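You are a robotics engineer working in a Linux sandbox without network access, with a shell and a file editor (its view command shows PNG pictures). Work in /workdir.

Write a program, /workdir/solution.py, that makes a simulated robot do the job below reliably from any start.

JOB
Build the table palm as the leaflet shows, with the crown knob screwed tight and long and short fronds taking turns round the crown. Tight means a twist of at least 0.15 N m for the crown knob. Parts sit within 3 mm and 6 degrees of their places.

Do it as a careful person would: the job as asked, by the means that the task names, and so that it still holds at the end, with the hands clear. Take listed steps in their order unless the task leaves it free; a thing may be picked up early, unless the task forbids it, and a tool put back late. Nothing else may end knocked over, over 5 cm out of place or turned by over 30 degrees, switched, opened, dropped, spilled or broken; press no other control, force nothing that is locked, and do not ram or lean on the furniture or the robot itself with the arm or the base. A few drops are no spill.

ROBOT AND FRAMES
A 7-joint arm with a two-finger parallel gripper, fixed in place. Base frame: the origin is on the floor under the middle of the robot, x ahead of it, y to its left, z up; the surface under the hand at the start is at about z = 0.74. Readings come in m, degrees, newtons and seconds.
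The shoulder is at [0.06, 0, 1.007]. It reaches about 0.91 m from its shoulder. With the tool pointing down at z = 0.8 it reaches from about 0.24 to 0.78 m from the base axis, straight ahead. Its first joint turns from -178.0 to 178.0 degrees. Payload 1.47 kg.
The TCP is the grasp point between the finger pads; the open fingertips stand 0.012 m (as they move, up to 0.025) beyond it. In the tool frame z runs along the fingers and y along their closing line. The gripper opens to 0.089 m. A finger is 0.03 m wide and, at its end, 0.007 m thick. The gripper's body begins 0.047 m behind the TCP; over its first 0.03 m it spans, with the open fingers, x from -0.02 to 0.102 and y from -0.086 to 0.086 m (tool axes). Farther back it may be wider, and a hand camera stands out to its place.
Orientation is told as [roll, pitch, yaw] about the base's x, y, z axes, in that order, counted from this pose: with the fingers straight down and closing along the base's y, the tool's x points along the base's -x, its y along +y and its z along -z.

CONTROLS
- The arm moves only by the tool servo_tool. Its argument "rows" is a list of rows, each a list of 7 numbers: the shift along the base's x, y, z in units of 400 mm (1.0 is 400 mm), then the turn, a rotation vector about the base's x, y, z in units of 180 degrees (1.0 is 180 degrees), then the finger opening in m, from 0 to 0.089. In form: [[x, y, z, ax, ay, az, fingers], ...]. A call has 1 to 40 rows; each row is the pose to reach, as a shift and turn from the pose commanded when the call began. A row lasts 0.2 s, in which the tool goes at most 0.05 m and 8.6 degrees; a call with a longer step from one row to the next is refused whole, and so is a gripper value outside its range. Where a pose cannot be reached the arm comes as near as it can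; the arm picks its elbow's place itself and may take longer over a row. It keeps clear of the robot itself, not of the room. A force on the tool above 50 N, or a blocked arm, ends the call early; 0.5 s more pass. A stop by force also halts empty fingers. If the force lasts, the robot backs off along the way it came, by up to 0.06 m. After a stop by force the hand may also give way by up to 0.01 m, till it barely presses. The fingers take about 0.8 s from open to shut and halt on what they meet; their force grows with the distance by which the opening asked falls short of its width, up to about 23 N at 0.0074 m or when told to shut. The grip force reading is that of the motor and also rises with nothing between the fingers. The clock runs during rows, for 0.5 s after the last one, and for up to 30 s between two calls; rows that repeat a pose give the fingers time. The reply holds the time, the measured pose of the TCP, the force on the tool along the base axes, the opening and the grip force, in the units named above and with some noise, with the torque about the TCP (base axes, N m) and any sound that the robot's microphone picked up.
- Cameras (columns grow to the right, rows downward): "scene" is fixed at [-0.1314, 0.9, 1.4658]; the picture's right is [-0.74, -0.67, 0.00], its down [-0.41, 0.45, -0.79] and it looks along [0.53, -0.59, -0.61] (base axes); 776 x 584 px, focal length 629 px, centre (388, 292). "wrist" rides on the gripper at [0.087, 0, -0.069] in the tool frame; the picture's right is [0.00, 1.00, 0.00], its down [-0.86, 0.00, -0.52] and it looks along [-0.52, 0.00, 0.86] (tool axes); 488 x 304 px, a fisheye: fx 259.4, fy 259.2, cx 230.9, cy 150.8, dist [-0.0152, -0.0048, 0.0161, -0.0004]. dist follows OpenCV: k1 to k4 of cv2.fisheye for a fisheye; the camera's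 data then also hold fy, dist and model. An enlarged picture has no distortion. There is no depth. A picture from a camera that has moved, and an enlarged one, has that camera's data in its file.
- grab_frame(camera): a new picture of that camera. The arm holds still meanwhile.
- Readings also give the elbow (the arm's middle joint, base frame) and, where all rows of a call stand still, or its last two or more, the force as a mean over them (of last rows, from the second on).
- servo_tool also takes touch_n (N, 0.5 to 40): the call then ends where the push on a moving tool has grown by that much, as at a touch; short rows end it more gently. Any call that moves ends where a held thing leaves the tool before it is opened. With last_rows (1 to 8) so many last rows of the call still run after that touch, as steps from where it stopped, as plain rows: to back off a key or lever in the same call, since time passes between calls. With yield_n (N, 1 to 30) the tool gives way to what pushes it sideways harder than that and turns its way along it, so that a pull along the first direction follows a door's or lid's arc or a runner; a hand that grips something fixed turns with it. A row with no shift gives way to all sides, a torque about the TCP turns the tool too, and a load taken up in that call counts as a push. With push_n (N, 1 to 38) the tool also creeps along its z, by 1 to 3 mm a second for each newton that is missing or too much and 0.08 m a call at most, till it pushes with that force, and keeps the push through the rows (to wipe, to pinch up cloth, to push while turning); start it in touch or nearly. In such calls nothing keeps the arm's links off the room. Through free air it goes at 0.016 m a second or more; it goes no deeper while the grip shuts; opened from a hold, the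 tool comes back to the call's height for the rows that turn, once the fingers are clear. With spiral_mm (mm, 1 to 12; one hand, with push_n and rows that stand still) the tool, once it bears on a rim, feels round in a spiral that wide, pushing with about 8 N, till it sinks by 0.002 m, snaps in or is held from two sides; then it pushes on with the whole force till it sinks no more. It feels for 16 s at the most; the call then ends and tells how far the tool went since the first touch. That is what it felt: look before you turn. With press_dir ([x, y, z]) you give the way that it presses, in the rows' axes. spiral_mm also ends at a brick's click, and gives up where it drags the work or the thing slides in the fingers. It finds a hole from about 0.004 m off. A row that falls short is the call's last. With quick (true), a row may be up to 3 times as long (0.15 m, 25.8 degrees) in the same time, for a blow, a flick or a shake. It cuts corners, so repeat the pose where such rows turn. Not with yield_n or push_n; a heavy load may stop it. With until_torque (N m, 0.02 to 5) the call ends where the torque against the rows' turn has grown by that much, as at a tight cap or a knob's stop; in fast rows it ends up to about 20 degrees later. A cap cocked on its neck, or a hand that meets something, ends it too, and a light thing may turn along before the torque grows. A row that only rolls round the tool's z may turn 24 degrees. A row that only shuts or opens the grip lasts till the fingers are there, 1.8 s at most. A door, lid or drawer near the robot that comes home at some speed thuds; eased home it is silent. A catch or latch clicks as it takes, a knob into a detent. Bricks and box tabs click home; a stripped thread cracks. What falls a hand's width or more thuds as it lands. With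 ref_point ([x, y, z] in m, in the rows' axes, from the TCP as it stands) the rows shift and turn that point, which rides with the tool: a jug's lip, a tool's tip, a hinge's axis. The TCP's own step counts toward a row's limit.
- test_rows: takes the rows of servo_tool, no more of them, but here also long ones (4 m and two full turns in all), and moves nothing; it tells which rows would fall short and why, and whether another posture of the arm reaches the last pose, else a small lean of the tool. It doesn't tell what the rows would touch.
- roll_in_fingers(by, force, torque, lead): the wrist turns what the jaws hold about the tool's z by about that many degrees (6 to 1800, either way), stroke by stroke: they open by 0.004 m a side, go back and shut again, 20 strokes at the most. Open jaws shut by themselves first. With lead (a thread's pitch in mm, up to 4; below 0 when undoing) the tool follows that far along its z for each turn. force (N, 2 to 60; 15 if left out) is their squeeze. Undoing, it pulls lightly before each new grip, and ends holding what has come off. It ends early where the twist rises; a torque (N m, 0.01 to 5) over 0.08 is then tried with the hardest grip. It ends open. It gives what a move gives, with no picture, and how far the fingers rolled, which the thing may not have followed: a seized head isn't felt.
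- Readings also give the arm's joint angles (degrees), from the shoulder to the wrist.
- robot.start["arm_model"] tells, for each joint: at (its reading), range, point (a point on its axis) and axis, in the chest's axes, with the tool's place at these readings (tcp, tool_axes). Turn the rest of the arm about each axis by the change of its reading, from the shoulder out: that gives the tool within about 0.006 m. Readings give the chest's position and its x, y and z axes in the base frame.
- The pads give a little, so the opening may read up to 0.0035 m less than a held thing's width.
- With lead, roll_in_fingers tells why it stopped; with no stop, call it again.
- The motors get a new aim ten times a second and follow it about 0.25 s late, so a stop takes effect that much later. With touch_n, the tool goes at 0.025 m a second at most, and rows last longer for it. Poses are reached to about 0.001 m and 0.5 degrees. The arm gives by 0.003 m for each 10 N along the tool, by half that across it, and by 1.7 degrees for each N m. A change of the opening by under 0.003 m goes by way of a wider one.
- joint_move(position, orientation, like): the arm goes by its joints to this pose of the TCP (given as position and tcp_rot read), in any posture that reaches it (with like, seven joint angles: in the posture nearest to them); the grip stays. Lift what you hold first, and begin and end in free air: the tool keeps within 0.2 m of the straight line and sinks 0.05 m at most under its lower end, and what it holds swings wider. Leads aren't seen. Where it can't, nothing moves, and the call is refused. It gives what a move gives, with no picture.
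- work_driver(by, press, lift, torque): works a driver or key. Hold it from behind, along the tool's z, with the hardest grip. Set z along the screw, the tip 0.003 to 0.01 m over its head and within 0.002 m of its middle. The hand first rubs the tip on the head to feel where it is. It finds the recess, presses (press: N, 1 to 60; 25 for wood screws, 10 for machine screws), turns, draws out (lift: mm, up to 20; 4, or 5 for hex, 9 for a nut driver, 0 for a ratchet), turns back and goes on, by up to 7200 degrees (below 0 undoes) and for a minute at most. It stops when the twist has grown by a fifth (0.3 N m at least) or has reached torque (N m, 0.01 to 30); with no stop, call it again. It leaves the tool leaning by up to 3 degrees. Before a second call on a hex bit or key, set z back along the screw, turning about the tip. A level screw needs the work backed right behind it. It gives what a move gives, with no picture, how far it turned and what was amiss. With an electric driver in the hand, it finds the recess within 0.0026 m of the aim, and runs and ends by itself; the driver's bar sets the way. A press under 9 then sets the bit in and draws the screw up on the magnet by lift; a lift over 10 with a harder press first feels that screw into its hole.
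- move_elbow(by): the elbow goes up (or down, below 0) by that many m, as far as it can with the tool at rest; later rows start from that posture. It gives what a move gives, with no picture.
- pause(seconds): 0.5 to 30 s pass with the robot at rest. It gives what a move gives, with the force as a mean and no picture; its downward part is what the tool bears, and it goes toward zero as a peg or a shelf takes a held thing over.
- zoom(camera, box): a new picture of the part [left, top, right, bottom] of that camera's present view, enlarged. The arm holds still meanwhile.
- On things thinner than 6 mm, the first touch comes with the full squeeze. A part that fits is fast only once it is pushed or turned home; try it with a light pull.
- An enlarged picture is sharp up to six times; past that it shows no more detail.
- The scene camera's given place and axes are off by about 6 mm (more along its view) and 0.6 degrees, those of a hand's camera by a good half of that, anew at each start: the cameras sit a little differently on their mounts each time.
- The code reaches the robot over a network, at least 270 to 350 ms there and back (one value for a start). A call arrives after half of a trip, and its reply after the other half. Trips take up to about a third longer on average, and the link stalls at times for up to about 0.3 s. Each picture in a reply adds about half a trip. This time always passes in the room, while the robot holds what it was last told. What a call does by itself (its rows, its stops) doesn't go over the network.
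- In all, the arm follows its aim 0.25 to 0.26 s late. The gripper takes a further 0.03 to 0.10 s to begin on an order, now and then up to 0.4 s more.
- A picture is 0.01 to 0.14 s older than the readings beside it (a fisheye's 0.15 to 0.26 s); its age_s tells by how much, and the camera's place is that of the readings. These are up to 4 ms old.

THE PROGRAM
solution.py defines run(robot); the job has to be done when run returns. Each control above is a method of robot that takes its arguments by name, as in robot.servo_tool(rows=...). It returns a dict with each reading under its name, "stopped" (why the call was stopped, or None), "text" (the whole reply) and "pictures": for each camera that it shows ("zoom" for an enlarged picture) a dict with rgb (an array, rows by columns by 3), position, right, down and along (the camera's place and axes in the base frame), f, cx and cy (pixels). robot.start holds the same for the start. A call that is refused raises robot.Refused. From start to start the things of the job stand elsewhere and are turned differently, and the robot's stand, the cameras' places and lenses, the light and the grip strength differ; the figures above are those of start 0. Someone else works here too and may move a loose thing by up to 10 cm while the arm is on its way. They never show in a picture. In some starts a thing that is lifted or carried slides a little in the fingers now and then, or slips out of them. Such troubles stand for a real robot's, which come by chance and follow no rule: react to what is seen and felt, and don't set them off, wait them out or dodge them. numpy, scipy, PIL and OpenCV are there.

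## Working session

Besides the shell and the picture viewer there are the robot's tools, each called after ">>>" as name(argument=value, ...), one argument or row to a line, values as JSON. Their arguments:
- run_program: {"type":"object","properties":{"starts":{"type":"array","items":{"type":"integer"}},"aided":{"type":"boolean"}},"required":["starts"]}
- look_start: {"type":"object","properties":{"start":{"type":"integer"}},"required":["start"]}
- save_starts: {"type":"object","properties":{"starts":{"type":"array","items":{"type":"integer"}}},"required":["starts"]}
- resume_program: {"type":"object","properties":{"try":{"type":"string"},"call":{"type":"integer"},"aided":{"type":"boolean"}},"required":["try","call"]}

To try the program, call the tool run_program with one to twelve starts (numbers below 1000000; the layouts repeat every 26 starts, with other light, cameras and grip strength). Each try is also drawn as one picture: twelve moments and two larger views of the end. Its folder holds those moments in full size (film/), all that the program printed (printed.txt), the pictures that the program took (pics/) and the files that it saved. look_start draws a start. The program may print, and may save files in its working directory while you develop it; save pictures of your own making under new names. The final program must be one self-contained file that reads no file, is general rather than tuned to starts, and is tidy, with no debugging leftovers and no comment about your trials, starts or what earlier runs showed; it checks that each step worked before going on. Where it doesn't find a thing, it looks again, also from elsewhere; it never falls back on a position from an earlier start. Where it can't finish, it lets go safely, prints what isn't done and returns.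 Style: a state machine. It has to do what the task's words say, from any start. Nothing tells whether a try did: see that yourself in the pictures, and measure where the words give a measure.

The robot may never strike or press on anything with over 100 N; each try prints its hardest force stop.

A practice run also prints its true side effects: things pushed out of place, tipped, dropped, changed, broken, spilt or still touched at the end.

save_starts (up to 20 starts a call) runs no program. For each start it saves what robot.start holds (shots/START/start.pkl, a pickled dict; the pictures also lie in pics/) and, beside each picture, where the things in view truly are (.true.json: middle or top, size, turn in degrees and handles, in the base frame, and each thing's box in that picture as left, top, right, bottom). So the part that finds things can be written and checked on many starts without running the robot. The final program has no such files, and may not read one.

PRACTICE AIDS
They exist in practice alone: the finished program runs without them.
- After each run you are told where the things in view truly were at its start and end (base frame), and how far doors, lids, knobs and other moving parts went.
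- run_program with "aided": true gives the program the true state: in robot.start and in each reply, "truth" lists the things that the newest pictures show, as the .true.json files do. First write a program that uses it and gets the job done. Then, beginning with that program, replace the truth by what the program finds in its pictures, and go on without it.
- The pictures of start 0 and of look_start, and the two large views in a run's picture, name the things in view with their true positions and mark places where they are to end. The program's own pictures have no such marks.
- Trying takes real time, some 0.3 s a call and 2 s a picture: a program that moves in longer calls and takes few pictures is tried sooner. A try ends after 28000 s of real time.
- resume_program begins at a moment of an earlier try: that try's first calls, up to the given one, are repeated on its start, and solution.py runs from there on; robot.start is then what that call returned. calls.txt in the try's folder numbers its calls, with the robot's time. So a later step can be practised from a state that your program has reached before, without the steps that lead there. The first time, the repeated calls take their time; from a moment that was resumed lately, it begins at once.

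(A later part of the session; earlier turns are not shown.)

```bash
cd /workdir; cat src/d_find.py src/e_parts.py
```

```text
# ---------------------------------------------------------------- the pot, the leaflet and the boards

WORK_AREA = (0.15, -0.66), (0.92, 0.80)
TABLE_HEIGHT = 0.74
POT_HEIGHT, POT_RADIUS, GRAVEL_RADIUS = 0.038, 0.076, 0.068
GRAVEL_TINT = np.array([-0.04, 0.14])
SHEET_WIDTH, SHEET_LENGTH, SHEET_SLOPE = 0.42, 0.297, 59.0
BOARD_HEIGHT, PARTS_BOARD, RACK_BOARD = 0.008, (0.18, 0.30), (0.30, 0.26)
HOLDER_SIZE, HOLDER_HEIGHT = (0.022, 0.024), 0.016
HOLDERS = grid((-0.1343, 0.0055), (-0.0975, -0.0325, 0.0325, 0.0975), [HOLDER_HEIGHT])


def blueness(view):
    return view.cached("blueness", lambda: (view.rgb[..., 2] - view.rgb[..., 0]) / 80)


def find_pot(views, level, low=WORK_AREA[0], high=WORK_AREA[1]):
    """The middle of the gravel, from the newest view that shows the pot's blue rim, or None."""
    field = Field(low, high, 0.002)
    rim, inside = circle(0.072, count=40), circle(0.062, count=40)
    for view in reversed(views):
        blue = field.lay([view], lambda v: np.clip((v.tint[0] - v.tint[1] - 0.05) * 4, 0, 1), level)
        score = field.gather([blue] * 40 + [-blue] * 40, np.vstack([rim, inside])) / 40
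        for _, T in field.peaks(score, None, level, 0.1, 0.35)[:1]:
            return T
    return None


def fit_pot(views, T, finest=0.001, covers=()):
    reaches = [reach for reach in (0.008, 0.004, 0.002, 0.001) if reach >= finest]
    T, support = fit_edges(views, loop(circle(GRAVEL_RADIUS, count=120)), T, SLIDE, reaches, blueness, covers=covers)
    return T if support > 0.5 else None


def balance(camera, views, centre):
    """Sets the camera's gains so that the gravel shows its true colour."""
    gravel = np.vstack([circle(radius, count=200) for radius in (0.03, 0.04, 0.05)]) + centre
    colours = [view.sample(np.float32(view.raw), view.project(gravel)).mean(0) for view in views
               if view.sample(view.free, view.project(gravel)).min() > 0.99 and fit_pot([view], pose(None, centre), 0.004) is not None]
    if colours:
        red, green, blue = np.median(colours, axis=0)
        camera.gains = np.float32([green / red, 1, green / blue] * np.exp(-np.insert(GRAVEL_TINT, 1, 0)))


def match_gravel(views, centre):
    """Follows patches of gravel through the views: rows of view number, patch number and pixel."""
    step, half, reach = 0.0003, 14, 45
    corner = centre - [250 * step, 250 * step, 0]
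    plans = [view.plan(np.float32(view.raw[..., 1]), corner, step, (500, 500)) for view in views]
    spots = [(i, j) for i in range(70, 440, 30) for j in range(70, 440, 30) if 40 < np.hypot(i - 250, j - 250) < 185]
    rows = []
    for (k, plan), (n, (i, j)) in itertools.product(enumerate(plans), enumerate(spots)):
        patch = plans[0][j - half:j + half + 1, i - half:i + half + 1]
        area = plan[j - half - reach:j + half + reach + 1, i - half - reach:i + half + reach + 1]
        score = cv2.matchTemplate(area, patch, cv2.TM_CCOEFF_NORMED)
        _, best, _, (a, b) = cv2.minMaxLoc(score)
        if best > 0.8 and 0 < min(a, b) and max(a, b) < 2 * reach:
            fine = [(before - after) / (2 * (before + after - 2 * best))
                    for before, after in (score[b, [a - 1, a + 1]], score[[b - 1, b + 1], a])]
            place = corner + step * np.r_[np.add([i + a - reach, j + b - reach], fine), 0]
            rows.append((k, n, *views[k].project(place)))
    return np.array(rows)


def calibrate(camera, views, centre):
    """Sets the camera's mount so that all views agree on the gravel. Returns the gravel's height, or None."""
    rows = match_gravel(views, centre)
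    which, patch = rows[:, 0].astype(int), np.unique(rows[:, 1], return_inverse=True)[1]
    if (np.bincount(which) > 30).sum() < 6:
        return None

    def misses(x):
        camera.mount = pose(spin(x[3:6]), x[:3] / 1000)
        places = np.zeros((len(rows), 2))
        for k, view in enumerate(views):
            view.update()
            places[which == k] = view.on_level(rows[which == k, 2:], centre[2] + x[6] / 1000)[:, :2]
        mean = np.column_stack([np.bincount(patch, places[:, i]) / np.bincount(patch) for i in (0, 1)])
        return np.r_[((places - mean[patch]) * 30 / mean.std(0).mean()).ravel(), 0.05 * x[:3]]

    fit = least_squares(misses, np.zeros(7), loss="soft_l1", f_scale=0.15)
    if np.median(np.abs(misses(fit.x))) > 0.25:
        camera.mount = np.eye(4)
        return None
    return centre[2] + fit.x[6] / 1000


def sheet_points(ups, acrosses):
    return np.array([up * heading(0, SHEET_SLOPE) + across * Y for up in ups for across in acrosses])


def find_leaflet(views, table):
    """The pose of the middle of the leaflet's lower edge, x pointing behind it, or None."""
    def paper(view):
        a, b = view.tint
        return view.cached("paper", lambda: np.float32((np.abs(a - 0.03) < 0.11) & (np.abs(b) < 0.13) & (view.rgb[..., 1] > 45)))

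    field, edge = Field((0.1, -0.8), (1.2, 1.0), 0.006), SHEET_WIDTH / 2
    ups = (0.008, 0.05, 0.10, 0.15)
    on = np.vstack([sheet_points(ups[:1], np.linspace(0.008 - edge, edge - 0.008, 16)),
                    sheet_points(ups[1:], np.linspace(0.008 - edge, edge - 0.008, 5))])
    off = np.vstack([grid([-0.008], np.linspace(-edge, edge, 16), [0]), sheet_points(ups, (-edge - 0.01, edge + 0.01))])
    levels = {z: field.lay(views, paper, table + z) for z in set(on[:, 2]) | set(off[:, 2])}
    layers = [levels[z] for z in on[:, 2]] + [-levels[z] for z in off[:, 2]]
    score, turned = field.search(layers, np.vstack([on, off]), range(-180, 180, 2))
    found = field.peaks(score, turned, table, 0.3, 0.25)
    return found[0][1] if found else None


def find_board(views, table, size, holders=()):
    """The pose of the middle of a light board's top, or None."""
    def lightness(view):
        return view.cached("lightness", lambda: contrast(view)[..., 1] * np.float32(view.tint[0] < 0.1)
                           + np.float32(view.tint[0] >= 0.1) * np.median(contrast(view)[..., 1]))

    top, field = table + BOARD_HEIGHT, Field(*WORK_AREA, 0.003)
    light = cv2.GaussianBlur(field.lay(views, lightness, top, 1e-3), (0, 0), 1)
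    slope = [np.clip(cv2.Sobel(light, cv2.CV_32F, *order) / 0.5, -1, 1) for order in ((1, 0), (0, 1))]
    outline = rectangle(*size, count=10)
    best = (0.3, None)
    for yaw in range(-90, 90, 2):
        turn = spin(yaw * Z)
        inward = [slope[0] * n[0] + slope[1] * n[1] for n in np.cross(Z, outline[::10, 3:]) @ turn.T]
        score = field.gather([side for side in inward for _ in range(10)], outline[:, :3] @ turn.T) / len(outline)
        j, i = np.unravel_index(score.argmax(), score.shape)
        if score[j, i] > best[0]:
            best = score[j, i], pose(turn, [*(field.low + field.step * np.array([i, j])), top])
    if best[1] is None:
        return None
    T = fit_edges(views, rectangle(*size, count=20), best[1], FLAT, (0.005, 0.003, 0.002), lightness)[0]
    if len(holders):
        def brightness(candidate):
            spots = apply(candidate, holders)
            return sum((view.sample(lightness(view), view.project(spots)) * view.sample(view.free, view.project(spots))).sum()
                       / max(view.sample(view.free, view.project(spots)).sum(), 1) for view in views)
        T = min((T, T @ pose(spin(180 * Z))), key=brightness)
    return T


# ---------------------------------------------------------------- the parts

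def filled(pieces, step):
    """Points all through convex pieces, about a step apart."""
    spans = [np.linspace(piece[a], piece[b], int(2 * np.ptp(piece, axis=0).max() / step) + 2).reshape(-1, 3)
             for piece in pieces for a, b in [np.triu_indices(len(piece), 1)]]
    points = np.vstack(list(pieces) + spans)
    return points[np.unique(np.floor(points / step), axis=0, return_index=True)[1]]


def lathed(*profile):
    """A convex body of revolution, from pairs of radius and height in mm."""
    return np.vstack([circle(radius / 1000, z / 1000, 20) for radius, z in profile])


def box(length, width, low, high):
    return grid((-length / 2, length / 2), (-width / 2, width / 2), (low, high))


class Round(Shape):
    """A part of the trunk. Its frame is in the middle of its underside, z up."""

    def __init__(self, name, pieces, width, grip, rims=()):
        super().__init__(pieces)
        self.name, self.width = name, width
        self.tip_height, self.grip_height = np.array(grip) / 1000
        self.height = self.points[:, 2].max()
        top = np.linalg.norm(self.points[self.points[:, 2] == self.height, :2], axis=1).max()
        self.cloud = np.vstack([filled(pieces, 0.006)] + [circle(r, self.height, 40) for r in np.arange(top, 0, -0.004)])
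        self.rims = np.vstack([loop(circle(r / 1000, z / 1000, 60)) for r, z in rims] + [np.zeros((0, 6))])
        self.hole = loop(circle(0.0055, self.height, 60))
        self.edges = np.vstack([self.rims, self.hole])


class Frond(Shape):
    """A frond. Its frame is where the tab meets the stalk, the tab pointing down and the blade along x."""
    TAB, THICKNESS, BREADTH = 0.018, 0.008, 0.0125
    SAG = pose(spin(3.3 * Y), [0.001, 0, 0.0015])

    def __init__(self, name, stalk, rib, widths, sweep, droop, margin, rests):
        stalk = np.insert(np.vstack([[(-4, 0), (4, 0)], stalk]), 1, 0, axis=1) / 1000
        u = np.linspace(0, 1, 24)[:, None]
        spine = np.hstack([(1 - u) ** 3, 3 * u * (1 - u) ** 2, 3 * u * u * (1 - u), u ** 3]) @ np.insert(rib, 1, 0, axis=1) / 1000
        along = unit(np.gradient(spine, axis=0, edge_order=2))
        width = np.polynomial.chebyshev.chebval(2 * u - 1, widths) / 1000
        rise = along * np.polyval(sweep, width) - np.cross(along, Y) * np.polyval(droop, width)
        tips = [spine + rise + side * width * Y for side in (1, -1)]
        leaflets = [np.stack([spine - 0.0035 * along, belly - 0.0018 * along, tip, belly + 0.0018 * along,
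                              spine + 0.0035 * along], 1) for tip in tips for belly in [0.2 * spine + 0.8 * tip]]
        joints = np.vstack([stalk[3:5].mean(0), spine[2::3]])
        girth = np.linspace(0.002, 0.0006, len(joints))[:, None, None] * np.array([Y, -Y, Z - X, X - Z])
        ribs = [np.vstack((joints[:, None] + girth)[i:i + 2]) for i in range(len(joints) - 1)]
        tab = np.vstack([box(0.008, 0.005, -0.0155, 0), box(0.0056, 0.0026, -self.TAB, 0)])
        super().__init__([np.vstack([stalk + 0.0035 * Y, stalk - 0.0035 * Y]), tab, *np.vstack(leaflets), *ribs])
        self.name, self.cloud, self.tip = name, filled(self.pieces, 0.004), spine[-1]
        self.heel, self.neck = 0.004 * Z, stalk[2:5].mean(0)
        self.blade_cloud = filled(np.vstack(leaflets), 0.004)
        self.blade = Obstacles([(filled([side[0] for side in leaflets], 0.002), 0.0025),
                                (filled(np.vstack([side[1:] for side in leaflets]), 0.003), margin)], lambda points: -1.0, None)
        self.stalk_marks = np.linspace(self.heel, self.neck, 8)
        self.blade_marks = np.vstack([(0.3 * spine + 0.7 * tip)[1::3] for tip in tips] + [spine[[0, 8, 16, 23]]])
        self.belly_pitch = dict(rests)[0]
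        self.rests = [self.lying(roll, pitch) for roll, pitch in rests]
        self.rests.append(pose(spin(3 * Y), (BOARD_HEIGHT + self.TAB) * Z - self.middle[0] * X))

    def lying(self, roll, pitch):
        turn = spin(pitch * Y) @ spin(roll * X)
        return pose(turn, [*(-turn @ self.middle)[:2], -(self.points @ turn[2]).min()])


FOOT = Round("trunk foot", [lathed((27, 0), (27, 9), (17, 26))], 0.053, (2, 5), [(17, 26), (27, 9)])
SECTION = Round("trunk section", [lathed((14.5, 0), (18.3, 27))], 0.036, (9, 26), [(18, 27)])
COCONUTS = Round("coconut ring", [lathed((16, 0), (16, 16)), lathed((21, 0), (26, 7), (21, 14))], 0.048, (2, 7), [(16, 16)])
CROWN = Round("crown", [lathed((29, 0), (29, 22))], 0.058, (5, 14), [(29, 22)])
KNOB = Round("crown knob", [lathed((9, 0), (9, 6)), lathed((12.8, 5), (12.8, 22), (2, 30))], 0.0255, (8, 15))
LONG = Frond("long frond", [(35.6, 23.1), (34.4, 29.6), (28.2, 30.2), (-3.9, 10.3)],
             [(36.8, 29.1), (65.5, 54.0), (111.9, 36.8), (123.5, 13.4)], (18.4, -3.4, -7.3), (0.395, -0.001), (0.29, -0.0027),
             0.0055, [(0, 13), (180, -18), (72, 0), (-72, 0)])
SHORT = Frond("short frond", [(26.1, 31.4), (26.0, 39.2), (18.8, 40.6), (-3.9, 10.9)],
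              [(23.8, 40.6), (35.6, 73.5), (75.4, 88.3), (96.9, 73.1)], (16.4, -3.0, -6.6), (0.265, 0.0006), (0.18, 0.0002),
              0.003, [(68, 11), (-68, 11), (0, 42), (180, -48)])
TRUNK = [FOOT] + [SECTION] * 4 + [COCONUTS, CROWN]
SLOTS = [pose(spin(45 * k * Z), 0.02035 * heading(45 * k) + CROWN.height * Z) for k in range(8)]
SLOT_EDGES = rectangle(0.0086, 0.0056, count=6)
HOLDER_EDGES = np.vstack([rectangle(*HOLDER_SIZE, count=8), SLOT_EDGES])
CROWN_EDGES = np.vstack([CROWN.rims] + [np.hstack([apply(slot, SLOT_EDGES[:, :3]), SLOT_EDGES[:, 3:] @ slot[:3, :3].T])
                                        for slot in SLOTS])


class Part:
    """One of the things to build with, where it was last seen."""

    def __init__(self, kind, T, quality=1.0):
        self.kind, self.pose, self.quality, self.moved = kind, T, quality, False

    @property
    def middle(self):
        return apply(self.pose, self.kind.middle)

    @property
    def bodies(self):
        return self.kind.bodies(self.pose)

    @property
    def cloud(self):
        return apply(self.pose, self.kind.cloud)


def soft(excess, width):
    return np.clip(0.5 + excess / width, 0, 1)


def greenness(view):
    def make():
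        a, b = view.tint
        leafy = 0.7 * (a + b - 0.42 - 12 / (view.rgb[..., 1] + 6))
        return soft(np.minimum(np.minimum(leafy, a + 0.2 * b - 0.1), b + 0.05), 0.2)
    return view.cached("greenness", make)


def brassiness(view):
    def make():
        a, b = view.tint
        return cv2.morphologyEx(soft(np.minimum(b + 0.3 * a - 0.5, 0.2 - a), 0.2), cv2.MORPH_CLOSE, np.ones((5, 5)))
    return view.cached("brassiness", make)


def showing(views, point):
    return [view for view in views if view.sample(view.free, view.project(point[None]))[0] > 0.99]


def edge_score(views, curves, T):
    """How well curves lie on edges, from 0 to 1."""
    total = count = 0
    for view in views:
        points = apply(T, curves[:, :3])
        pixels = view.project(points)
        step = unit(view.project(points + 0.001 * curves[:, 3:] @ T[:3, :3].T) - pixels)[:, ::-1] * [1, -1]
        step *= max(1.2, 0.0005 * view.focal / np.linalg.norm(T[:3, 3] - view.eye))
        rise = view.sample(contrast(view), pixels + step) - view.sample(contrast(view), pixels - step)
        seen = view.sample(view.free, pixels) > 0.99
        total, count = total + np.minimum(np.linalg.norm(rise[seen], axis=1) / 0.15, 1).sum(), count + seen.sum()
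    return total / max(count, len(curves) / 2)


def find_holes(view, field, z):
    """Places at the height z that are darker than all that lies round them."""
    light = view.plan(contrast(view)[..., 1], (*field.low, z), field.step, field.size)
    seen = view.plan(view.free, (*field.low, z), field.step, field.size)
    reach = round(0.0105 / field.step)
    round_about = cv2.circle(np.zeros((2 * reach + 1,) * 2, np.uint8), (reach, reach), reach, 1)
    score = cv2.erode(light * (seen > 0.99), round_about) - cv2.GaussianBlur(light, (0, 0), 0.003 / field.step)
    return [T[:3, 3] for _, T in field.peaks(score * (seen > 0.99), None, z, 0.008, 0.12)]


def ring_kinds(view, points):
    """The rings whose colour these points all have."""
    spots = view.project(points)
    a, b = (view.sample(channel, spots) for channel in view.tint)
    if a.std() > 0.1 or view.sample(contrast(view), spots)[:, 1].std() > 0.17:
        return []
    if a.mean() > 0.15:
        return [CROWN] if b.mean() > 0.2 else []
    if b.mean() + 0.5 * a.mean() > 0.45:
        return [COCONUTS]
    return [FOOT, SECTION] if a.mean() < -0.12 else []


def find_rings(views, site, field):
    """The parts with a hole that stand upright in the field."""
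    rings = []
    for view in reversed(views):
        hidden = view.draw(site.fixtures())
        for place in find_holes(view, field, site.table + 0.027):
            pixel = view.project(place)
            if hidden[tuple(pixel.astype(int)[::-1])] or any(
                    np.linalg.norm(view.project(apply(ring.pose, ring.kind.height * Z)) - pixel)
                    * np.linalg.norm(place - view.eye) / view.focal < 0.48 * ring.kind.width for ring in rings):
                continue
            options = []
            for kind in ring_kinds(view, place + circle(0.0105, count=16)):
                floor = site.floor(view.on_level(pixel, site.table + kind.height)[None])[0]
                T = pose(None, view.on_level(pixel, floor + kind.height) - kind.height * Z)
                T = fit_edges([view], kind.edges, T, SLIDE, (0.003, 0.0015))[0]
                others = [other for other in showing(views, T[:3, 3]) if other is view or
                          edge_score([other], kind.edges, fit_edges([other], kind.edges, T, SLIDE, (0.004, 0.002))[0]) > 0.6]
                T = fit_edges(others, kind.edges, T, SHIFT, (0.004, 0.002, 0.0015), stiffness=0.5)[0]
                options.append(Part(kind, T, edge_score(others, kind.rims, T)))
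            best = max(options, key=lambda ring: ring.quality + 0.12 * (ring.kind is FOOT), default=None)
            if best is not None and best.quality > 0.77:
                rings.append(best)
    return rings


def find_knobs(views, site, field, covers):
    z = site.table + 0.02
    brass = field.lay(views, lambda view: view.cached("free brass", lambda: brassiness(view) * ~view.draw(covers, 2)), z)
    marks = np.vstack([circle(0.005, count=8), circle(0.009, count=12), circle(0.022, count=20)])
    score = field.gather([brass] * 20 + [-brass] * 20, marks) / 20
    knobs = []
    for _, T in field.peaks(score, None, z, 0.03, 0.4)[:3]:
        T[2, 3] = site.floor(T[None, :3, 3])[0]
        T, overlap, _ = fit_outline(showing(views, T[:3, 3]), KNOB, T, SHIFT, (0.002, 0.001), brassiness, covers, 0.3)
        if overlap > 0.7:
            knobs.append(Part(KNOB, T, overlap))
    return knobs


def guess_fronds(views, site, field, covers):
    """Rough poses of fronds, the likeliest first, from the colours of stalk and blade."""
    masks = {id(view): greenness(view) * ~view.draw(covers, 1) for view in views}
    colours = {"stalk": lambda a, b: a < 0.45,
               LONG: lambda a, b: (b < 0.27 + 0.6 * a) & (a > 0.25),
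               SHORT: lambda a, b: (b > 0.27 + 0.6 * a) & (a > 0.3)}
    images = {(name, id(view)): cv2.dilate(masks[id(view)] * (0.3 + 0.7 * np.float32(test(*view.tint))), None)
              for name, test in colours.items() for view in views}
    layers, guesses = {}, []
    for kind in (LONG, SHORT):
        names = ["stalk"] * 2 * len(kind.stalk_marks) + [kind] * len(kind.blade_marks)
        for rest in kind.rests:
            marks = apply(rest, np.vstack([kind.stalk_marks, kind.stalk_marks, kind.blade_marks]))
            keys = [(name, round(z / 0.008)) for name, z in zip(names, marks[:, 2])]
            for name, level in set(keys) - set(layers):
                layers[name, level] = field.lay(views, lambda view: images[name, id(view)], site.table + 0.008 * level)
            score, turned = field.search([layers[key] for key in keys], marks, range(0, 360, 6))
            guesses += [Part(kind, T @ rest, quality) for quality, T in field.peaks(score, turned, site.table, 0.015, 0.5)]
    return sorted(guesses, key=lambda guess: -guess.quality)


def fit_frond(views, frond, site, covers, cells, **options):
    """Refines a frond's pose. A tab that stands in a holder is left out of the comparison."""
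    if site.holder_of(frond) is not None:
        covers = covers + [apply(frond.pose, box(0.012, 0.01, -Frond.TAB - 0.002, 0))]
    T, overlap, sights = fit_outline(views, frond.kind, frond.pose, ANYHOW, cells, greenness, covers, **options)
    return Part(frond.kind, T, overlap * min(sights / 0.5, 1))


def find_fronds(views, site, field, covers):
    def blade(frond):
        return apply(frond.pose, frond.kind.blade_marks).mean(0)

    def others(frond=None):
        return covers + [body for other in fronds if other is not frond for body in other.bodies]

    guesses, fronds = guess_fronds(views, site, field, covers), []
    for _ in range(16):
        if not guesses:
            break
        rivals = [guess for guess in guesses if np.linalg.norm(blade(guess) - blade(guesses[0])) < 0.025]
        seeing = sorted(showing(views, blade(rivals[0])), key=lambda view: np.linalg.norm(view.eye - blade(rivals[0])))[:4]
        best = Part(None, None, 0.0)
        for rival in rivals[:8]:
            if best.quality < 0.88:
                best = max(best, fit_frond(seeing, rival, site, others(), (0.005, 0.003)), key=lambda frond: frond.quality)
        guesses = [guess for guess in guesses if guess not in rivals]
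        if best.quality > 0.6:
            fronds.append(best)
            tree = cKDTree(best.cloud)
            guesses = [guess for guess in guesses
                       if np.median(tree.query(apply(guess.pose, guess.kind.blade_marks))[0]) > 0.012]
    fronds = [fit_frond(showing(views, blade(frond)), frond, site, others(frond), (0.002, 0.001)) for frond in fronds]
    return [frond for frond in fronds if frond.quality > 0.65]


def refit(views, part, site):
    """A part's pose from close pictures, with a quality that tells whether it is there at all."""
    kind, covers = part.kind, site.covers(part)
    if isinstance(kind, Frond):
        found = fit_frond(views, part, site, covers, (0.003, 0.0015, 0.0007))
        if site.holder_of(found) is not None:
            roll = np.degrees(np.arcsin(found.pose[2, 1])) * unit(np.cross(found.pose[:3, 1], Z))
            found.pose = nudged(found.pose, np.r_[0, 0, 0, -roll], np.zeros(3))
        return found if found.quality > 0.7 else None
    if kind is KNOB:
        T, overlap, sights = fit_outline(views, kind, part.pose, SHIFT, (0.002, 0.001, 0.0005), brassiness, covers, 0.3)
        T[2, 3] = site.floor(T[None, :3, 3])[0]
        return Part(kind, T, overlap) if overlap > 0.75 and sights > 0.4 else None
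    T = fit_edges(views, kind.hole, part.pose, SHIFT, (0.004, 0.003, 0.0015), stiffness=0.05)[0]
    T = fit_edges(views, kind.edges if kind is CROWN else kind.hole, T, LEANING, (0.002, 0.001, 0.0006), stiffness=0.002)[0]
    if angle_between(T[:3, 2], Z) < 5:
        T = pose(None, apply(T, kind.height * Z) - kind.height * Z)
    quality = min(edge_score([view], kind.hole, T) for view in views)
    return Part(kind, T, quality) if quality > 0.7 else None


def on_trunk(view, part):
    """Whether the part's top shows its colour on either side of the rod."""
    top = apply(part.pose, part.kind.height * Z)
    arcs = [[heading(azimuth_of(top - view.eye) + side * turn) for turn in range(45, 91, 5)] for side in (1, -1)]
    return all(part.kind in ring_kinds(view, top + 0.0138 * arc) for arc in np.array(arcs))


def guess_crown(views, site):
    """The crown's pose to a degree or so, from its rim, its dark slots and the fronds that stand in it."""
    crown = site.crown()
    T = fit_edges(views, CROWN.rims, crown.pose, SLIDE, (0.004, 0.002), covers=site.covers(crown))[0]
    slots = [slot[:3, 3] + 0.002 * k * slot[:3, 0] for slot in SLOTS for k in (-1, 0, 1)]
    blades = [apply(inverse(crown.pose) @ frond.pose, frond.kind.blade_marks) for frond in site.planted()]

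    def score(candidate):
        return sum(sum(view.sample(greenness(view), view.project(apply(candidate, marks))).mean() for marks in blades)
                   - view.sample(contrast(view), view.project(apply(candidate, slots)))[:, 1].mean() for view in views)
    return max((pose(spin((azimuth_of(T[:3, 0]) + turn) * Z), T[:3, 3]) for turn in range(-44, 45)), key=score)


def fit_crown(views, site, covers=()):
    """The pose of the crown on the trunk from its rim and its slots, or None."""
    crown = site.crown()
    above = [body for part in site.loose + site.built if part.middle[2] > crown.middle[2] for body in part.bodies]
    T, support = fit_edges(views, CROWN_EDGES, crown.pose, FLAT, (0.002, 0.0012, 0.001), stiffness=0.05,
                           covers=above + list(covers))
    return T if support > 0.45 else None


def palm_still_there(view, site, covers):
    """Whether the crown, the knob or the pot is seen in its place."""
    knob = next(part for part in site.built if part.kind is KNOB)
    fronds = [body for frond in site.planted() for body in frond.bodies] + covers
    return (fit_crown([view], site, covers) is not None
            or fit_outline([view], KNOB, knob.pose, SLIDE, (0.002, 0.001), brassiness, fronds)[1] > 0.55
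            or fit_pot([view], site.pot, covers=site.covers()[1:] + covers) is not None)


def still_there(view, part, site):
    """False if the picture shows the part's place, and the part is not in it."""
    kind = part.kind
    if kind in TRUNK:
        T = fit_edges([view], kind.hole, part.pose, SLIDE, (0.003, 0.0015))[0]
        return edge_score([view], kind.hole, T) > 0.7
    image = brassiness if kind is KNOB else greenness
    _, overlap, sights = fit_outline([view], kind, part.pose, SLIDE, (0.002, 0.001), image, site.covers(part))
    return overlap > 0.55 or sights < 0.15


def fit_holder(views, holder, site):
    """The pose of an empty holder from close pictures, or None."""
    covers = [body for part in site.loose for body in part.bodies]
    T = fit_edges(views, HOLDER_EDGES, holder, SLIDE, (0.004, 0.003, 0.002), covers=covers)[0]
    T, support = fit_edges(views, SLOT_EDGES, T, SLIDE, (0.0015, 0.001), covers=covers)
    return T if support > 0.6 else None


def fit_in_hand(view, part, site):
    """The pose of a part that may have slid down between the pads and turned about their closing line.

    One picture hardly tells how far a frond has sunk, so its pose changes only on clear evidence, and its tab never sinks.
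    """
    kind, closing, none = part.kind, view.tool[:3, 1], np.zeros(3)
    down = unit(closing * closing[2] - Z)
    freedom = np.array([[*closing, *none], [*np.cross(closing, down), *none], [*down, *none], [*none, *closing]])
    if kind is KNOB:
        return part.pose
    if kind in TRUNK:
        T, support = fit_edges([view], kind.hole, part.pose, freedom, (0.004, 0.003, 0.0015, 0.0006),
                               stiffness=np.array([0.05, 0.5, 0.01, 0.05]))
        return T if support > 0.5 else part.pose
    covers = [body for other in site.loose + site.built if other.kind in (CROWN, LONG, SHORT) for body in other.bodies]
    about, cells = apply(inverse(part.pose) @ view.tool, 0.012 * Z), (0.004, 0.003, 0.0015, 0.001)
    unmoved = fit_outline([view], kind, part.pose, freedom[:1], cells, greenness, covers)[1]
    T, overlap, _ = fit_outline([view], kind, part.pose, freedom, cells, greenness, covers, np.array([0.3, 1, 0.3, 0.1]), about)
    if overlap < max(unmoved + 0.13, 0.75):
        return part.pose
    return shifted(T, max(apply(part.pose, -Frond.TAB * Z)[2] - apply(T, -Frond.TAB * Z)[2], 0) * Z)
```

```bash
cd /workdir; cat src/f_site.py src/g_plan.py
```

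```text
# ---------------------------------------------------------------- what stands on the table

class Site:
    """All that is known of the table and the things on it."""
    ROD_RADIUS, ROD_LENGTH, STUD_LENGTH = 0.005, 0.184, 0.013

    def __init__(self, table, shoulder):
        self.table, self.shoulder = table, shoulder
        self.pot = self.leaflet = self.rack = None
        self.boards, self.loose, self.built = [], [], []

    def floor(self, points):
        """The height of what lies under each point: the table or a board."""
        heights = np.full(len(points), self.table)
        for T, size in self.boards:
            heights[(np.abs(apply(inverse(T), points)[:, :2]) < np.array(size) / 2).all(1)] = T[2, 3]
        return heights

    def inside(self, points):
        """How far each point lies within the part of the table that the boards, the pot and the leaflet mark out."""
        marks = [apply(T, box(*size, 0, 0)) for T, size in self.boards] + [apply(self.pot, circle(POT_RADIUS))]
        if self.leaflet is not None:
            marks.append(apply(self.leaflet, box(0, SHEET_WIDTH, 0, 0)))
        sides = ConvexHull(np.vstack(marks)[:, :2]).equations
        return -(points[:, :2] @ sides[:, :2].T + sides[:, 2]).max(1)

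    def holders(self):
        return [] if self.rack is None else [self.rack @ pose(None, place) for place in HOLDERS]

    def holder_of(self, frond):
        return next((holder for holder in self.holders()
                     if gap(holder, frond.pose)[0] < 0.009 and frond.pose[2, 2] > 0.95), None)

    def pot_bodies(self):
        return [apply(self.pot, lathed((60, -38), (76, -4), (76, 0))),
                apply(self.pot, lathed((5, 0), (5, 1000 * self.ROD_LENGTH)))]

    def leaflet_bodies(self):
        if self.leaflet is None:
            return []
        front = sheet_points((0, SHEET_LENGTH), (-SHEET_WIDTH / 2, SHEET_WIDTH / 2))
        return [apply(self.leaflet, np.vstack([front, front * [1.4, 1, 0]]))]

    def fixtures(self):
        """Bodies of all that is not there to be picked up."""
        holders = [apply(holder, box(*HOLDER_SIZE, -HOLDER_HEIGHT, 0)) for holder in self.holders()]
        return self.pot_bodies() + self.leaflet_bodies() + holders + [body for part in self.built for body in part.bodies]

    def move_pot(self, T):
        for part in self.built:
            part.pose = shifted(part.pose, T[:3, 3] - self.pot[:3, 3])
        self.pot = T

    def move_rack(self, by):
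        self.rack[:3, 3] += by

    def move_crown(self, T):
        """The pot and all that is built go along with the crown."""
        move = T @ inverse(self.crown().pose)
        self.pot = move @ self.pot
        for part in self.built:
            part.pose = move @ part.pose

    def seat(self):
        """The height at which the next part of the trunk comes to rest."""
        return self.pot[2, 3] + sum(part.kind.height for part in self.built if part.kind in TRUNK)

    def planted(self):
        return [part for part in self.built if isinstance(part.kind, Frond)]

    def crown(self):
        return next(part for part in self.built if part.kind is CROWN)

    def slots(self):
        return [self.crown().pose @ slot for slot in SLOTS]

    def free_slots(self, kind):
        """The empty slots that this kind of frond may take, long and short taking turns."""
        slots = self.slots()
        taken = {min(range(8), key=lambda k: gap(slots[k], frond.pose)[0]): frond.kind for frond in self.planted()}
        return [slot for k, slot in enumerate(slots)
                if k not in taken and all((k - j) % 2 == (other is not kind) for j, other in taken.items())]

    def canopy(self, points):
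        """Heights that are safe even if someone has moved the pot or a part."""
        heights = np.full(len(points), self.table + 0.115)
        if self.pot is not None:
            top = max([self.pot[2, 3] + self.ROD_LENGTH] + [part.cloud[:, 2].max() for part in self.built])
            near = np.linalg.norm(points[:, :2] - self.pot[:2, 3], axis=1) < (0.25 if self.planted() else 0.135)
            heights[near] = top + 0.008
        return heights

    def obstacles(self, without=None):
        column = np.vstack([circle(0.07, z, 24) for z in np.arange(0.75, 1.11, 0.02)]) + self.shoulder * [1, 1, 0]
        clouds = [(column, 0.01)]
        if self.pot is None:
            return Obstacles(clouds, lambda points: self.table + 0.235, self.canopy)
        bowl = np.vstack([circle(r, 0, 80) for r in np.arange(POT_RADIUS, 0, -0.008)] + [circle(0.07, -0.018, 80)])
        clouds += [(apply(self.pot, bowl), 0.002),
                   (apply(self.pot, grid([0], [0], np.arange(0, self.ROD_LENGTH, 0.004))), self.ROD_RADIUS)]
        if self.leaflet is not None:
            sheet = sheet_points(np.linspace(0, SHEET_LENGTH, 20), np.linspace(-SHEET_WIDTH / 2, SHEET_WIDTH / 2, 28))
            clouds.append((apply(self.leaflet, np.vstack([sheet, sheet[::3] * [1.4, 1, 0]])), 0.012))
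        for T, (length, width) in self.boards:
            rim = grid(np.linspace(-0.5, 0.5, 61), np.linspace(-0.5, 0.5, 61), [0])
            clouds.append((apply(T, rim[np.abs(rim).max(1) == 0.5] * [length, width, 0] - 0.003 * Z), 0.001))
        block = grid(*(np.linspace(-side / 2, side / 2, 6) for side in HOLDER_SIZE), (0, -0.008))
        clouds += [(apply(holder, block), 0.0) for holder in self.holders()]
        clouds += [(part.cloud, 0.0) for part in self.loose + self.built if part is not without]
        return Obstacles(clouds, self.floor, self.canopy)

    def covers(self, part=None):
        """Bodies that may hide this part, or be taken for it."""
        return self.pot_bodies() + self.leaflet_bodies() + [
            body for other in self.loose + self.built
            if other is not part and (part is None or np.linalg.norm(other.middle - part.middle) < 0.25)
            for body in other.bodies]


# ---------------------------------------------------------------- choosing how to hold a part and where to put it

RELEASE = 0.008


class Hold:
    """A way to hold a part: the tool's pose in the part's frame, and the part's width between the fingers."""

    def __init__(self, rotation, contact, aside, depth, width, cost):
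        """The contact lies aside of the pads' middle line and by depth within the fingertips."""
        self.grasp = pose(rotation, contact + rotation @ [-aside, 0, depth - finger_tip(width)])
        self.pivot, self.width, self.cost = contact, width, cost


@functools.lru_cache(None)
def upright_holds(kind):
    """Across a round part that stands on the table, from above or leaning."""
    holds = []
    for azimuth, tilt in itertools.product(range(0, 360, 15), (0, 10, 20, 30, 40, -10, -20)):
        aside = -np.clip(0.0004 * tilt, -0.008, 0.008)
        _, cosine, sine = heading(90, abs(tilt))
        depth = (kind.grip_height - kind.tip_height - (0.015 - abs(aside)) * sine) / cosine
        holds.append(Hold(frame(heading(azimuth, tilt - 90), heading(azimuth, tilt)), kind.grip_height * Z,
                          aside, depth, kind.width, abs(tilt) / 8))
    return holds


def sparing(kind, holds):
    """The holds in which the fingers keep off the blade, dearer the closer they come to it."""
    for hold in holds:
        room = min(kind.blade.hand(hold.grasp, hold.width + spare, Planner.APPROACH) for spare in (0, 0.016))
        hold.cost += 6 * max(1 - room / 0.004, 0) ** 2 if room > 0 else np.inf
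    return [hold for hold in holds if hold.cost < np.inf]


@functools.lru_cache(None)
def flank_holds(kind):
    """On the two flanks of a frond's stalk, from any side, and best with the camera on the side of the blade."""
    holds, stalk = [], np.linspace(kind.heel, kind.neck, 40)
    places = np.arange(-0.005, 0.027, 0.0035)
    for lean, camera, tips in itertools.product(range(-180, 180, 10), (1, -1), grid(places, [0], places)):
        hold = Hold(frame(heading(0, lean - 90), camera * heading(0, lean)), tips, 0, 0, Frond.THICKNESS, 0.0)
        x, _, z = apply(inverse(hold.grasp), stalk).T
        depth = finger_tip(hold.width) - z
        covered = (np.abs(x) < 0.013) & (depth > 0.001)
        length = covered.mean() * np.linalg.norm(kind.neck - kind.heel)
        if length > 0.012 and 0.004 < depth[covered].mean() < 0.018 and abs(x[covered].mean()) < 0.008:
            hold.pivot = stalk[covered].mean(0)
            hold.cost = 600 * max(0.022 - length, 0) + 80 * np.linalg.norm(hold.pivot) + 1.5 * (camera < 0)
            holds.append(hold)
    return sparing(kind, holds)


@functools.lru_cache(None)
def edge_holds(kind):
    """On the back and the belly of a frond's stalk, for a frond that lies on its side."""
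    holds, along = [], unit(kind.neck - kind.heel)
    for side, camera, lean, share, aside, depth in itertools.product(
            (1, -1), (1, -1), range(0, 61, 10), (0.35, 0.5, 0.65), (-0.008, -0.004, 0, 0.004, 0.008), (0.002, 0.005, 0.008)):
        _, cosine, sine = heading(90, lean)
        rotation = frame(-cosine * side * Y - sine * along, camera * (cosine * along - sine * side * Y))
        holds.append(Hold(rotation, kind.heel + share * (kind.neck - kind.heel), aside, depth, Frond.BREADTH,
                          8 + 500 * (0.008 - depth) + 200 * abs(aside)))
    return sparing(kind, holds)


def levelling(frond):
    """The least roll of a frond about its stalk after which fingers that shut level meet two sides of the stalk squarely."""
    kind = frond.kind
    along = unit(kind.neck - kind.heel)
    roll = np.degrees(np.arctan2(frond.pose[2, 1], frond.pose[2, :3] @ np.cross(along, Y)))
    return nudged(np.eye(4), np.r_[0, 0, 0, (90 * round(roll / 90) - roll) * along], kind.heel)


def parked(holder, yaw):
    """A frond as it stands in this holder."""
    return holder @ pose(spin(yaw * Z), (Frond.TAB - HOLDER_HEIGHT) * Z)


def on_tip(kind, place, yaw, pitch):
    """A frond with the tip of its blade on this place."""
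    turn = spin(yaw * Z) @ spin(pitch * Y)
    return pose(turn, place - (turn @ kind.tip) * [1, 1, 0] - (kind.blade_cloud @ turn[2]).min() * Z)


def laying_down(kind, hold, goal, shares, press=0.0):
    """Tool poses that swing a frond from the tip of its blade down onto its belly, while it turns between the pads."""
    start, on_pads = goal @ hold.grasp, apply(inverse(hold.grasp), hold.pivot)
    yaw, pitch = azimuth_of(goal[:3, 1]) - 90, np.degrees(np.arctan2(-goal[2, 0], goal[2, 2]))
    tip = apply(goal, kind.tip) * [1, 1, 0] + apply(goal, kind.blade_cloud)[:, 2].min() * Z
    rising = unit(np.cross(start[:3, 2], -Z)) * max(angle_between(start[:3, 2], -Z) - 25, 0)
    path = []
    for share in shares:
        pivot = apply(on_tip(kind, tip, yaw, pitch + share * (kind.belly_pitch + 5 - pitch)), hold.pivot)
        turn = spin(share ** 1.5 * rising) @ start[:3, :3]
        path.append(pose(turn, pivot + press * unit(tip - pivot) - turn @ on_pads))
    return path


def backed(tool, distance):
    return shifted(tool, -distance * tool[:3, 2])


def tightness(room):
    """The cost of having only so much room."""
    return np.inf if room < 0 else 12 * max(1 - room / 0.008, 0) ** 2 + 2 * max(1 - room / 0.025, 0)


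class Plan:
    """How to pick a part up, how it turns as the fingers shut, and the pose to bring it to."""

    def __init__(self, hold, opening, twist, goal, cost):
        self.hold, self.opening, self.twist, self.goal, self.cost = hold, opening, twist, goal, cost


class Planner:
    """Finds the holds that leave the hand most room, both where a part lies and where it is to go."""
    APPROACH = 0.055

    def __init__(self, arm, site, part, failed, twist=np.eye(4)):
        self.arm, self.site, self.part = arm, site, part
        self.twist, self.lying = twist, part.pose @ twist
        self.failed = [tool for tool in failed if gap(tool, part.pose)[0] < 0.1]
        self.obstacles = site.obstacles(without=part)

    def effort(self, *tools):
        """The cost of the arm's postures for these tool poses."""
        model, cost = self.arm.joints_model, 0.0
        for tool in tools:
            joints = model.posture(tool)
            if joints is None or self.obstacles.cloud(model.links(joints), Obstacles.LINK_RADIUS) < 0.01:
                return np.inf
            cost = max(cost, 12 * model.strain(joints) ** 2 + abs(joints[6]) / 120 + abs(joints[2]) / 15)
        return cost

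    def picks(self):
        """The holds that the hand has room for where the part lies, with cost and opening, the cheapest first."""
        around, picks = self.obstacles.within(self.part.middle, 0.3), []
        for hold in self.holds():
            tool = self.lying @ hold.grasp
            if tool[2, 2] > -0.4:
                continue
            cost = hold.cost + 10 * sum(gap(tool, other)[0] < 0.015 and gap(tool, other)[1] < 25 for other in self.failed)
            wide = tightness(around.hand(tool, hold.width + 0.016, self.APPROACH))
            narrow = np.inf if wide < 3 else 3 + tightness(around.hand(tool, hold.width + 0.009, self.APPROACH))
            if min(wide, narrow) < np.inf:
                picks.append((cost + min(wide, narrow), hold.width + (0.016 if wide <= narrow else 0.009), hold))
        return sorted(picks, key=lambda pick: pick[0])

    def holds(self):
        kind = self.part.kind
        if isinstance(kind, Frond):
            return flank_holds(kind) if abs(self.lying[2, 1]) < 0.7 else edge_holds(kind)
        return upright_holds(kind)

    def best(self, goals, picks=None, limit=np.inf, steepest=72, onward=lambda hold, goal: []):
        """The cheapest plan that brings the part to one of the goals, or None. onward gives the tool's poses from there on."""
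        def crowding(around, tools):
            cost = 0.0
            for tool, spare in itertools.product(tools, (RELEASE, 0)):
                if cost < np.inf:
                    cost = max(cost, tightness(around.hand(tool, hold.width + spare, self.APPROACH)))
            return cost

        surroundings = [self.obstacles.within(goal[:3, 3], 0.28) for goal in goals]
        best, tried = None, 0
        for cost, opening, hold in self.picks if picks is None else picks:
            if cost >= limit or tried > 400:
                break
            ends = [(crowding(around, [goal @ hold.grasp]), goal, around) for goal, around in zip(goals, surroundings)
                    if angle_between((goal @ hold.grasp)[:3, 2], -Z) < steepest]
            ends = sorted((end for end in ends if cost + end[0] < limit), key=lambda end: end[0])
            if not ends:
                continue
            tool = self.lying @ hold.grasp
            cost += self.effort(tool, backed(tool, self.APPROACH))
            tried += 1
            for extra, goal, around in ends:
                if cost + extra < limit - 1:
                    end, later = goal @ hold.grasp, onward(hold, goal)
                    total = cost + max(extra, crowding(around, later)) + self.effort(end, shifted(end, 0.06 * Z), *later)
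                    tried += 1
                    if total < limit:
                        best, limit = Plan(hold, opening, self.twist, goal, total), total
        return best

    def on_rod(self, height):
        return [pose(spin(yaw * Z), [*self.site.pot[:2, 3], height]) for yaw in range(0, 360, 30)]

    def to_thread(self):
        return self.best(self.on_rod(self.site.pot[2, 3] + Site.ROD_LENGTH))

    def to_screw(self):
        straight = [pick for pick in self.picks if pick[2].grasp[2, 2] < -0.999]
        return self.best(self.on_rod(self.site.pot[2, 3] + Site.ROD_LENGTH), straight)

    def to_plant(self):
        return self.best(self.site.free_slots(self.part.kind), limit=45)

    def to_park(self):
        """Into an empty holder, from where the frond can be taken in another hold."""
        taken = [self.site.holder_of(part) for part in self.site.loose]
        goals = [parked(holder, yaw) for holder in self.site.holders() for yaw in (0, 180)
                 if not any(other is not None and gap(other, holder)[0] < 0.01 for other in taken)]
        blade = self.part.kind.blade_cloud
        return self.best([goal for goal in goals if self.obstacles.cloud(apply(goal, blade)) > 0.006])

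    def free_places(self, radius, count):
        """The places on the table, in easy reach, that have most room round them."""
        shoulder = self.site.shoulder * [1, 1, 0]
        places = np.array([shoulder + r * heading(azimuth) for r in np.arange(0.3, 0.65, 0.02) for azimuth in range(-60, 71, 2)])
        places[:, 2] = self.site.floor(places)
        level = np.array([np.ptp(self.site.floor(place + circle(radius, count=16))) == 0 for place in places])
        standing = self.obstacles.points[self.obstacles.points[:, 2] > self.site.table + BOARD_HEIGHT + 0.002]
        room = np.minimum(cKDTree(standing[:, :2]).query(places[:, :2])[0], 1.5 * self.site.inside(places))
        score = np.minimum(room, radius + 0.07) - 0.04 * ~level - 0.03 * np.linalg.norm(places - self.part.middle, axis=1)
        chosen = []
        for place in places[np.argsort(-score)]:
            if len(chosen) < count and all(np.linalg.norm(place - other) > 0.06 for other in chosen):
                chosen.append(place)
        return chosen

    def may_lie(self, T):
        """Whether the part would lie there on one level, well on the table and clear of all else."""
        points = apply(T, self.part.kind.cloud)
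        return (np.ptp(self.site.floor(points)) == 0 and self.site.inside(points).min() > 0.01
                and self.obstacles.cloud(points + 0.025 * Z) > 0.015)

    def to_turn_over(self):
        """Onto the tip of its blade at a free place, best leaning a little to the side of its belly."""
        kind = self.part.kind
        tips = [(place + 0.06 * heading(yaw), yaw) for place in self.free_places(0.07, 4) for yaw in range(0, 360, 30)]
        tips = [tip for tip in tips if self.may_lie(on_tip(kind, *tip, kind.belly_pitch))][:24]
        x, _, z = kind.tip - (kind.heel + kind.neck) / 2
        for lean, limit in ((-14, 18), (-4, 24), (6, 35), (16, np.inf)):
            goals = [on_tip(kind, *tip, 90 + np.degrees(np.arctan2(z, x)) + lean) for tip in tips]
            plan = self.best(goals, self.picks[:150], limit, 88, lambda hold, goal: laying_down(kind, hold, goal, (0.5, 1)))
            if plan is not None:
                return plan
        return None

    def to_move(self, picks=None):
        """To a free place, lying as it does. A frond lies with its tab towards the robot, and on its belly if it stood."""
        kind, lying, goals = self.part.kind, self.lying[:3, :3], []
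        if isinstance(kind, Frond) and lying[2, 2] > 0.9:
            lying = spin(kind.belly_pitch * Y)
        for place in self.free_places(np.ptp(kind.points, axis=0).max() / 2, 4):
            outward = azimuth_of(place - self.site.shoulder)
            for turn in range(-60, 61, 30) if isinstance(kind, Frond) else range(0, 360, 45):
                goal = pose(spin((outward + turn - azimuth_of(lying[:, 0])) * Z) @ lying)
                goals.append(shifted(goal, place - apply(goal, kind.middle) * [1, 1, 0] - apply(goal, kind.points)[:, 2].min() * Z))
        return self.best([goal for goal in goals if self.may_lie(goal)], picks)

    def way_up(self, tool, width):
        """The level shift after which the part is lifted without catching under anything."""
        def cost(aside):
            path = np.vstack([np.linspace(0, aside, 8), aside + np.linspace(0, 0.06 * Z, 15)]) + 0.004 * Z
            near = self.obstacles.tree.query(np.vstack([cloud + shift for shift in path]), distance_upper_bound=0.004)[0]
            return np.isfinite(near).sum() + 200 * np.linalg.norm(aside)

        cloud = self.part.cloud
        asides = [distance * heading(azimuth) for distance in (0.015, 0.03, 0.05) for azimuth in range(0, 360, 30)]
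        return min([np.zeros(3)] + [aside for aside in asides if all(
            self.obstacles.hand(shifted(tool, share * aside + 0.004 * Z), width, self.APPROACH) > 0.002 for share in (0.5, 1))], key=cost)
```

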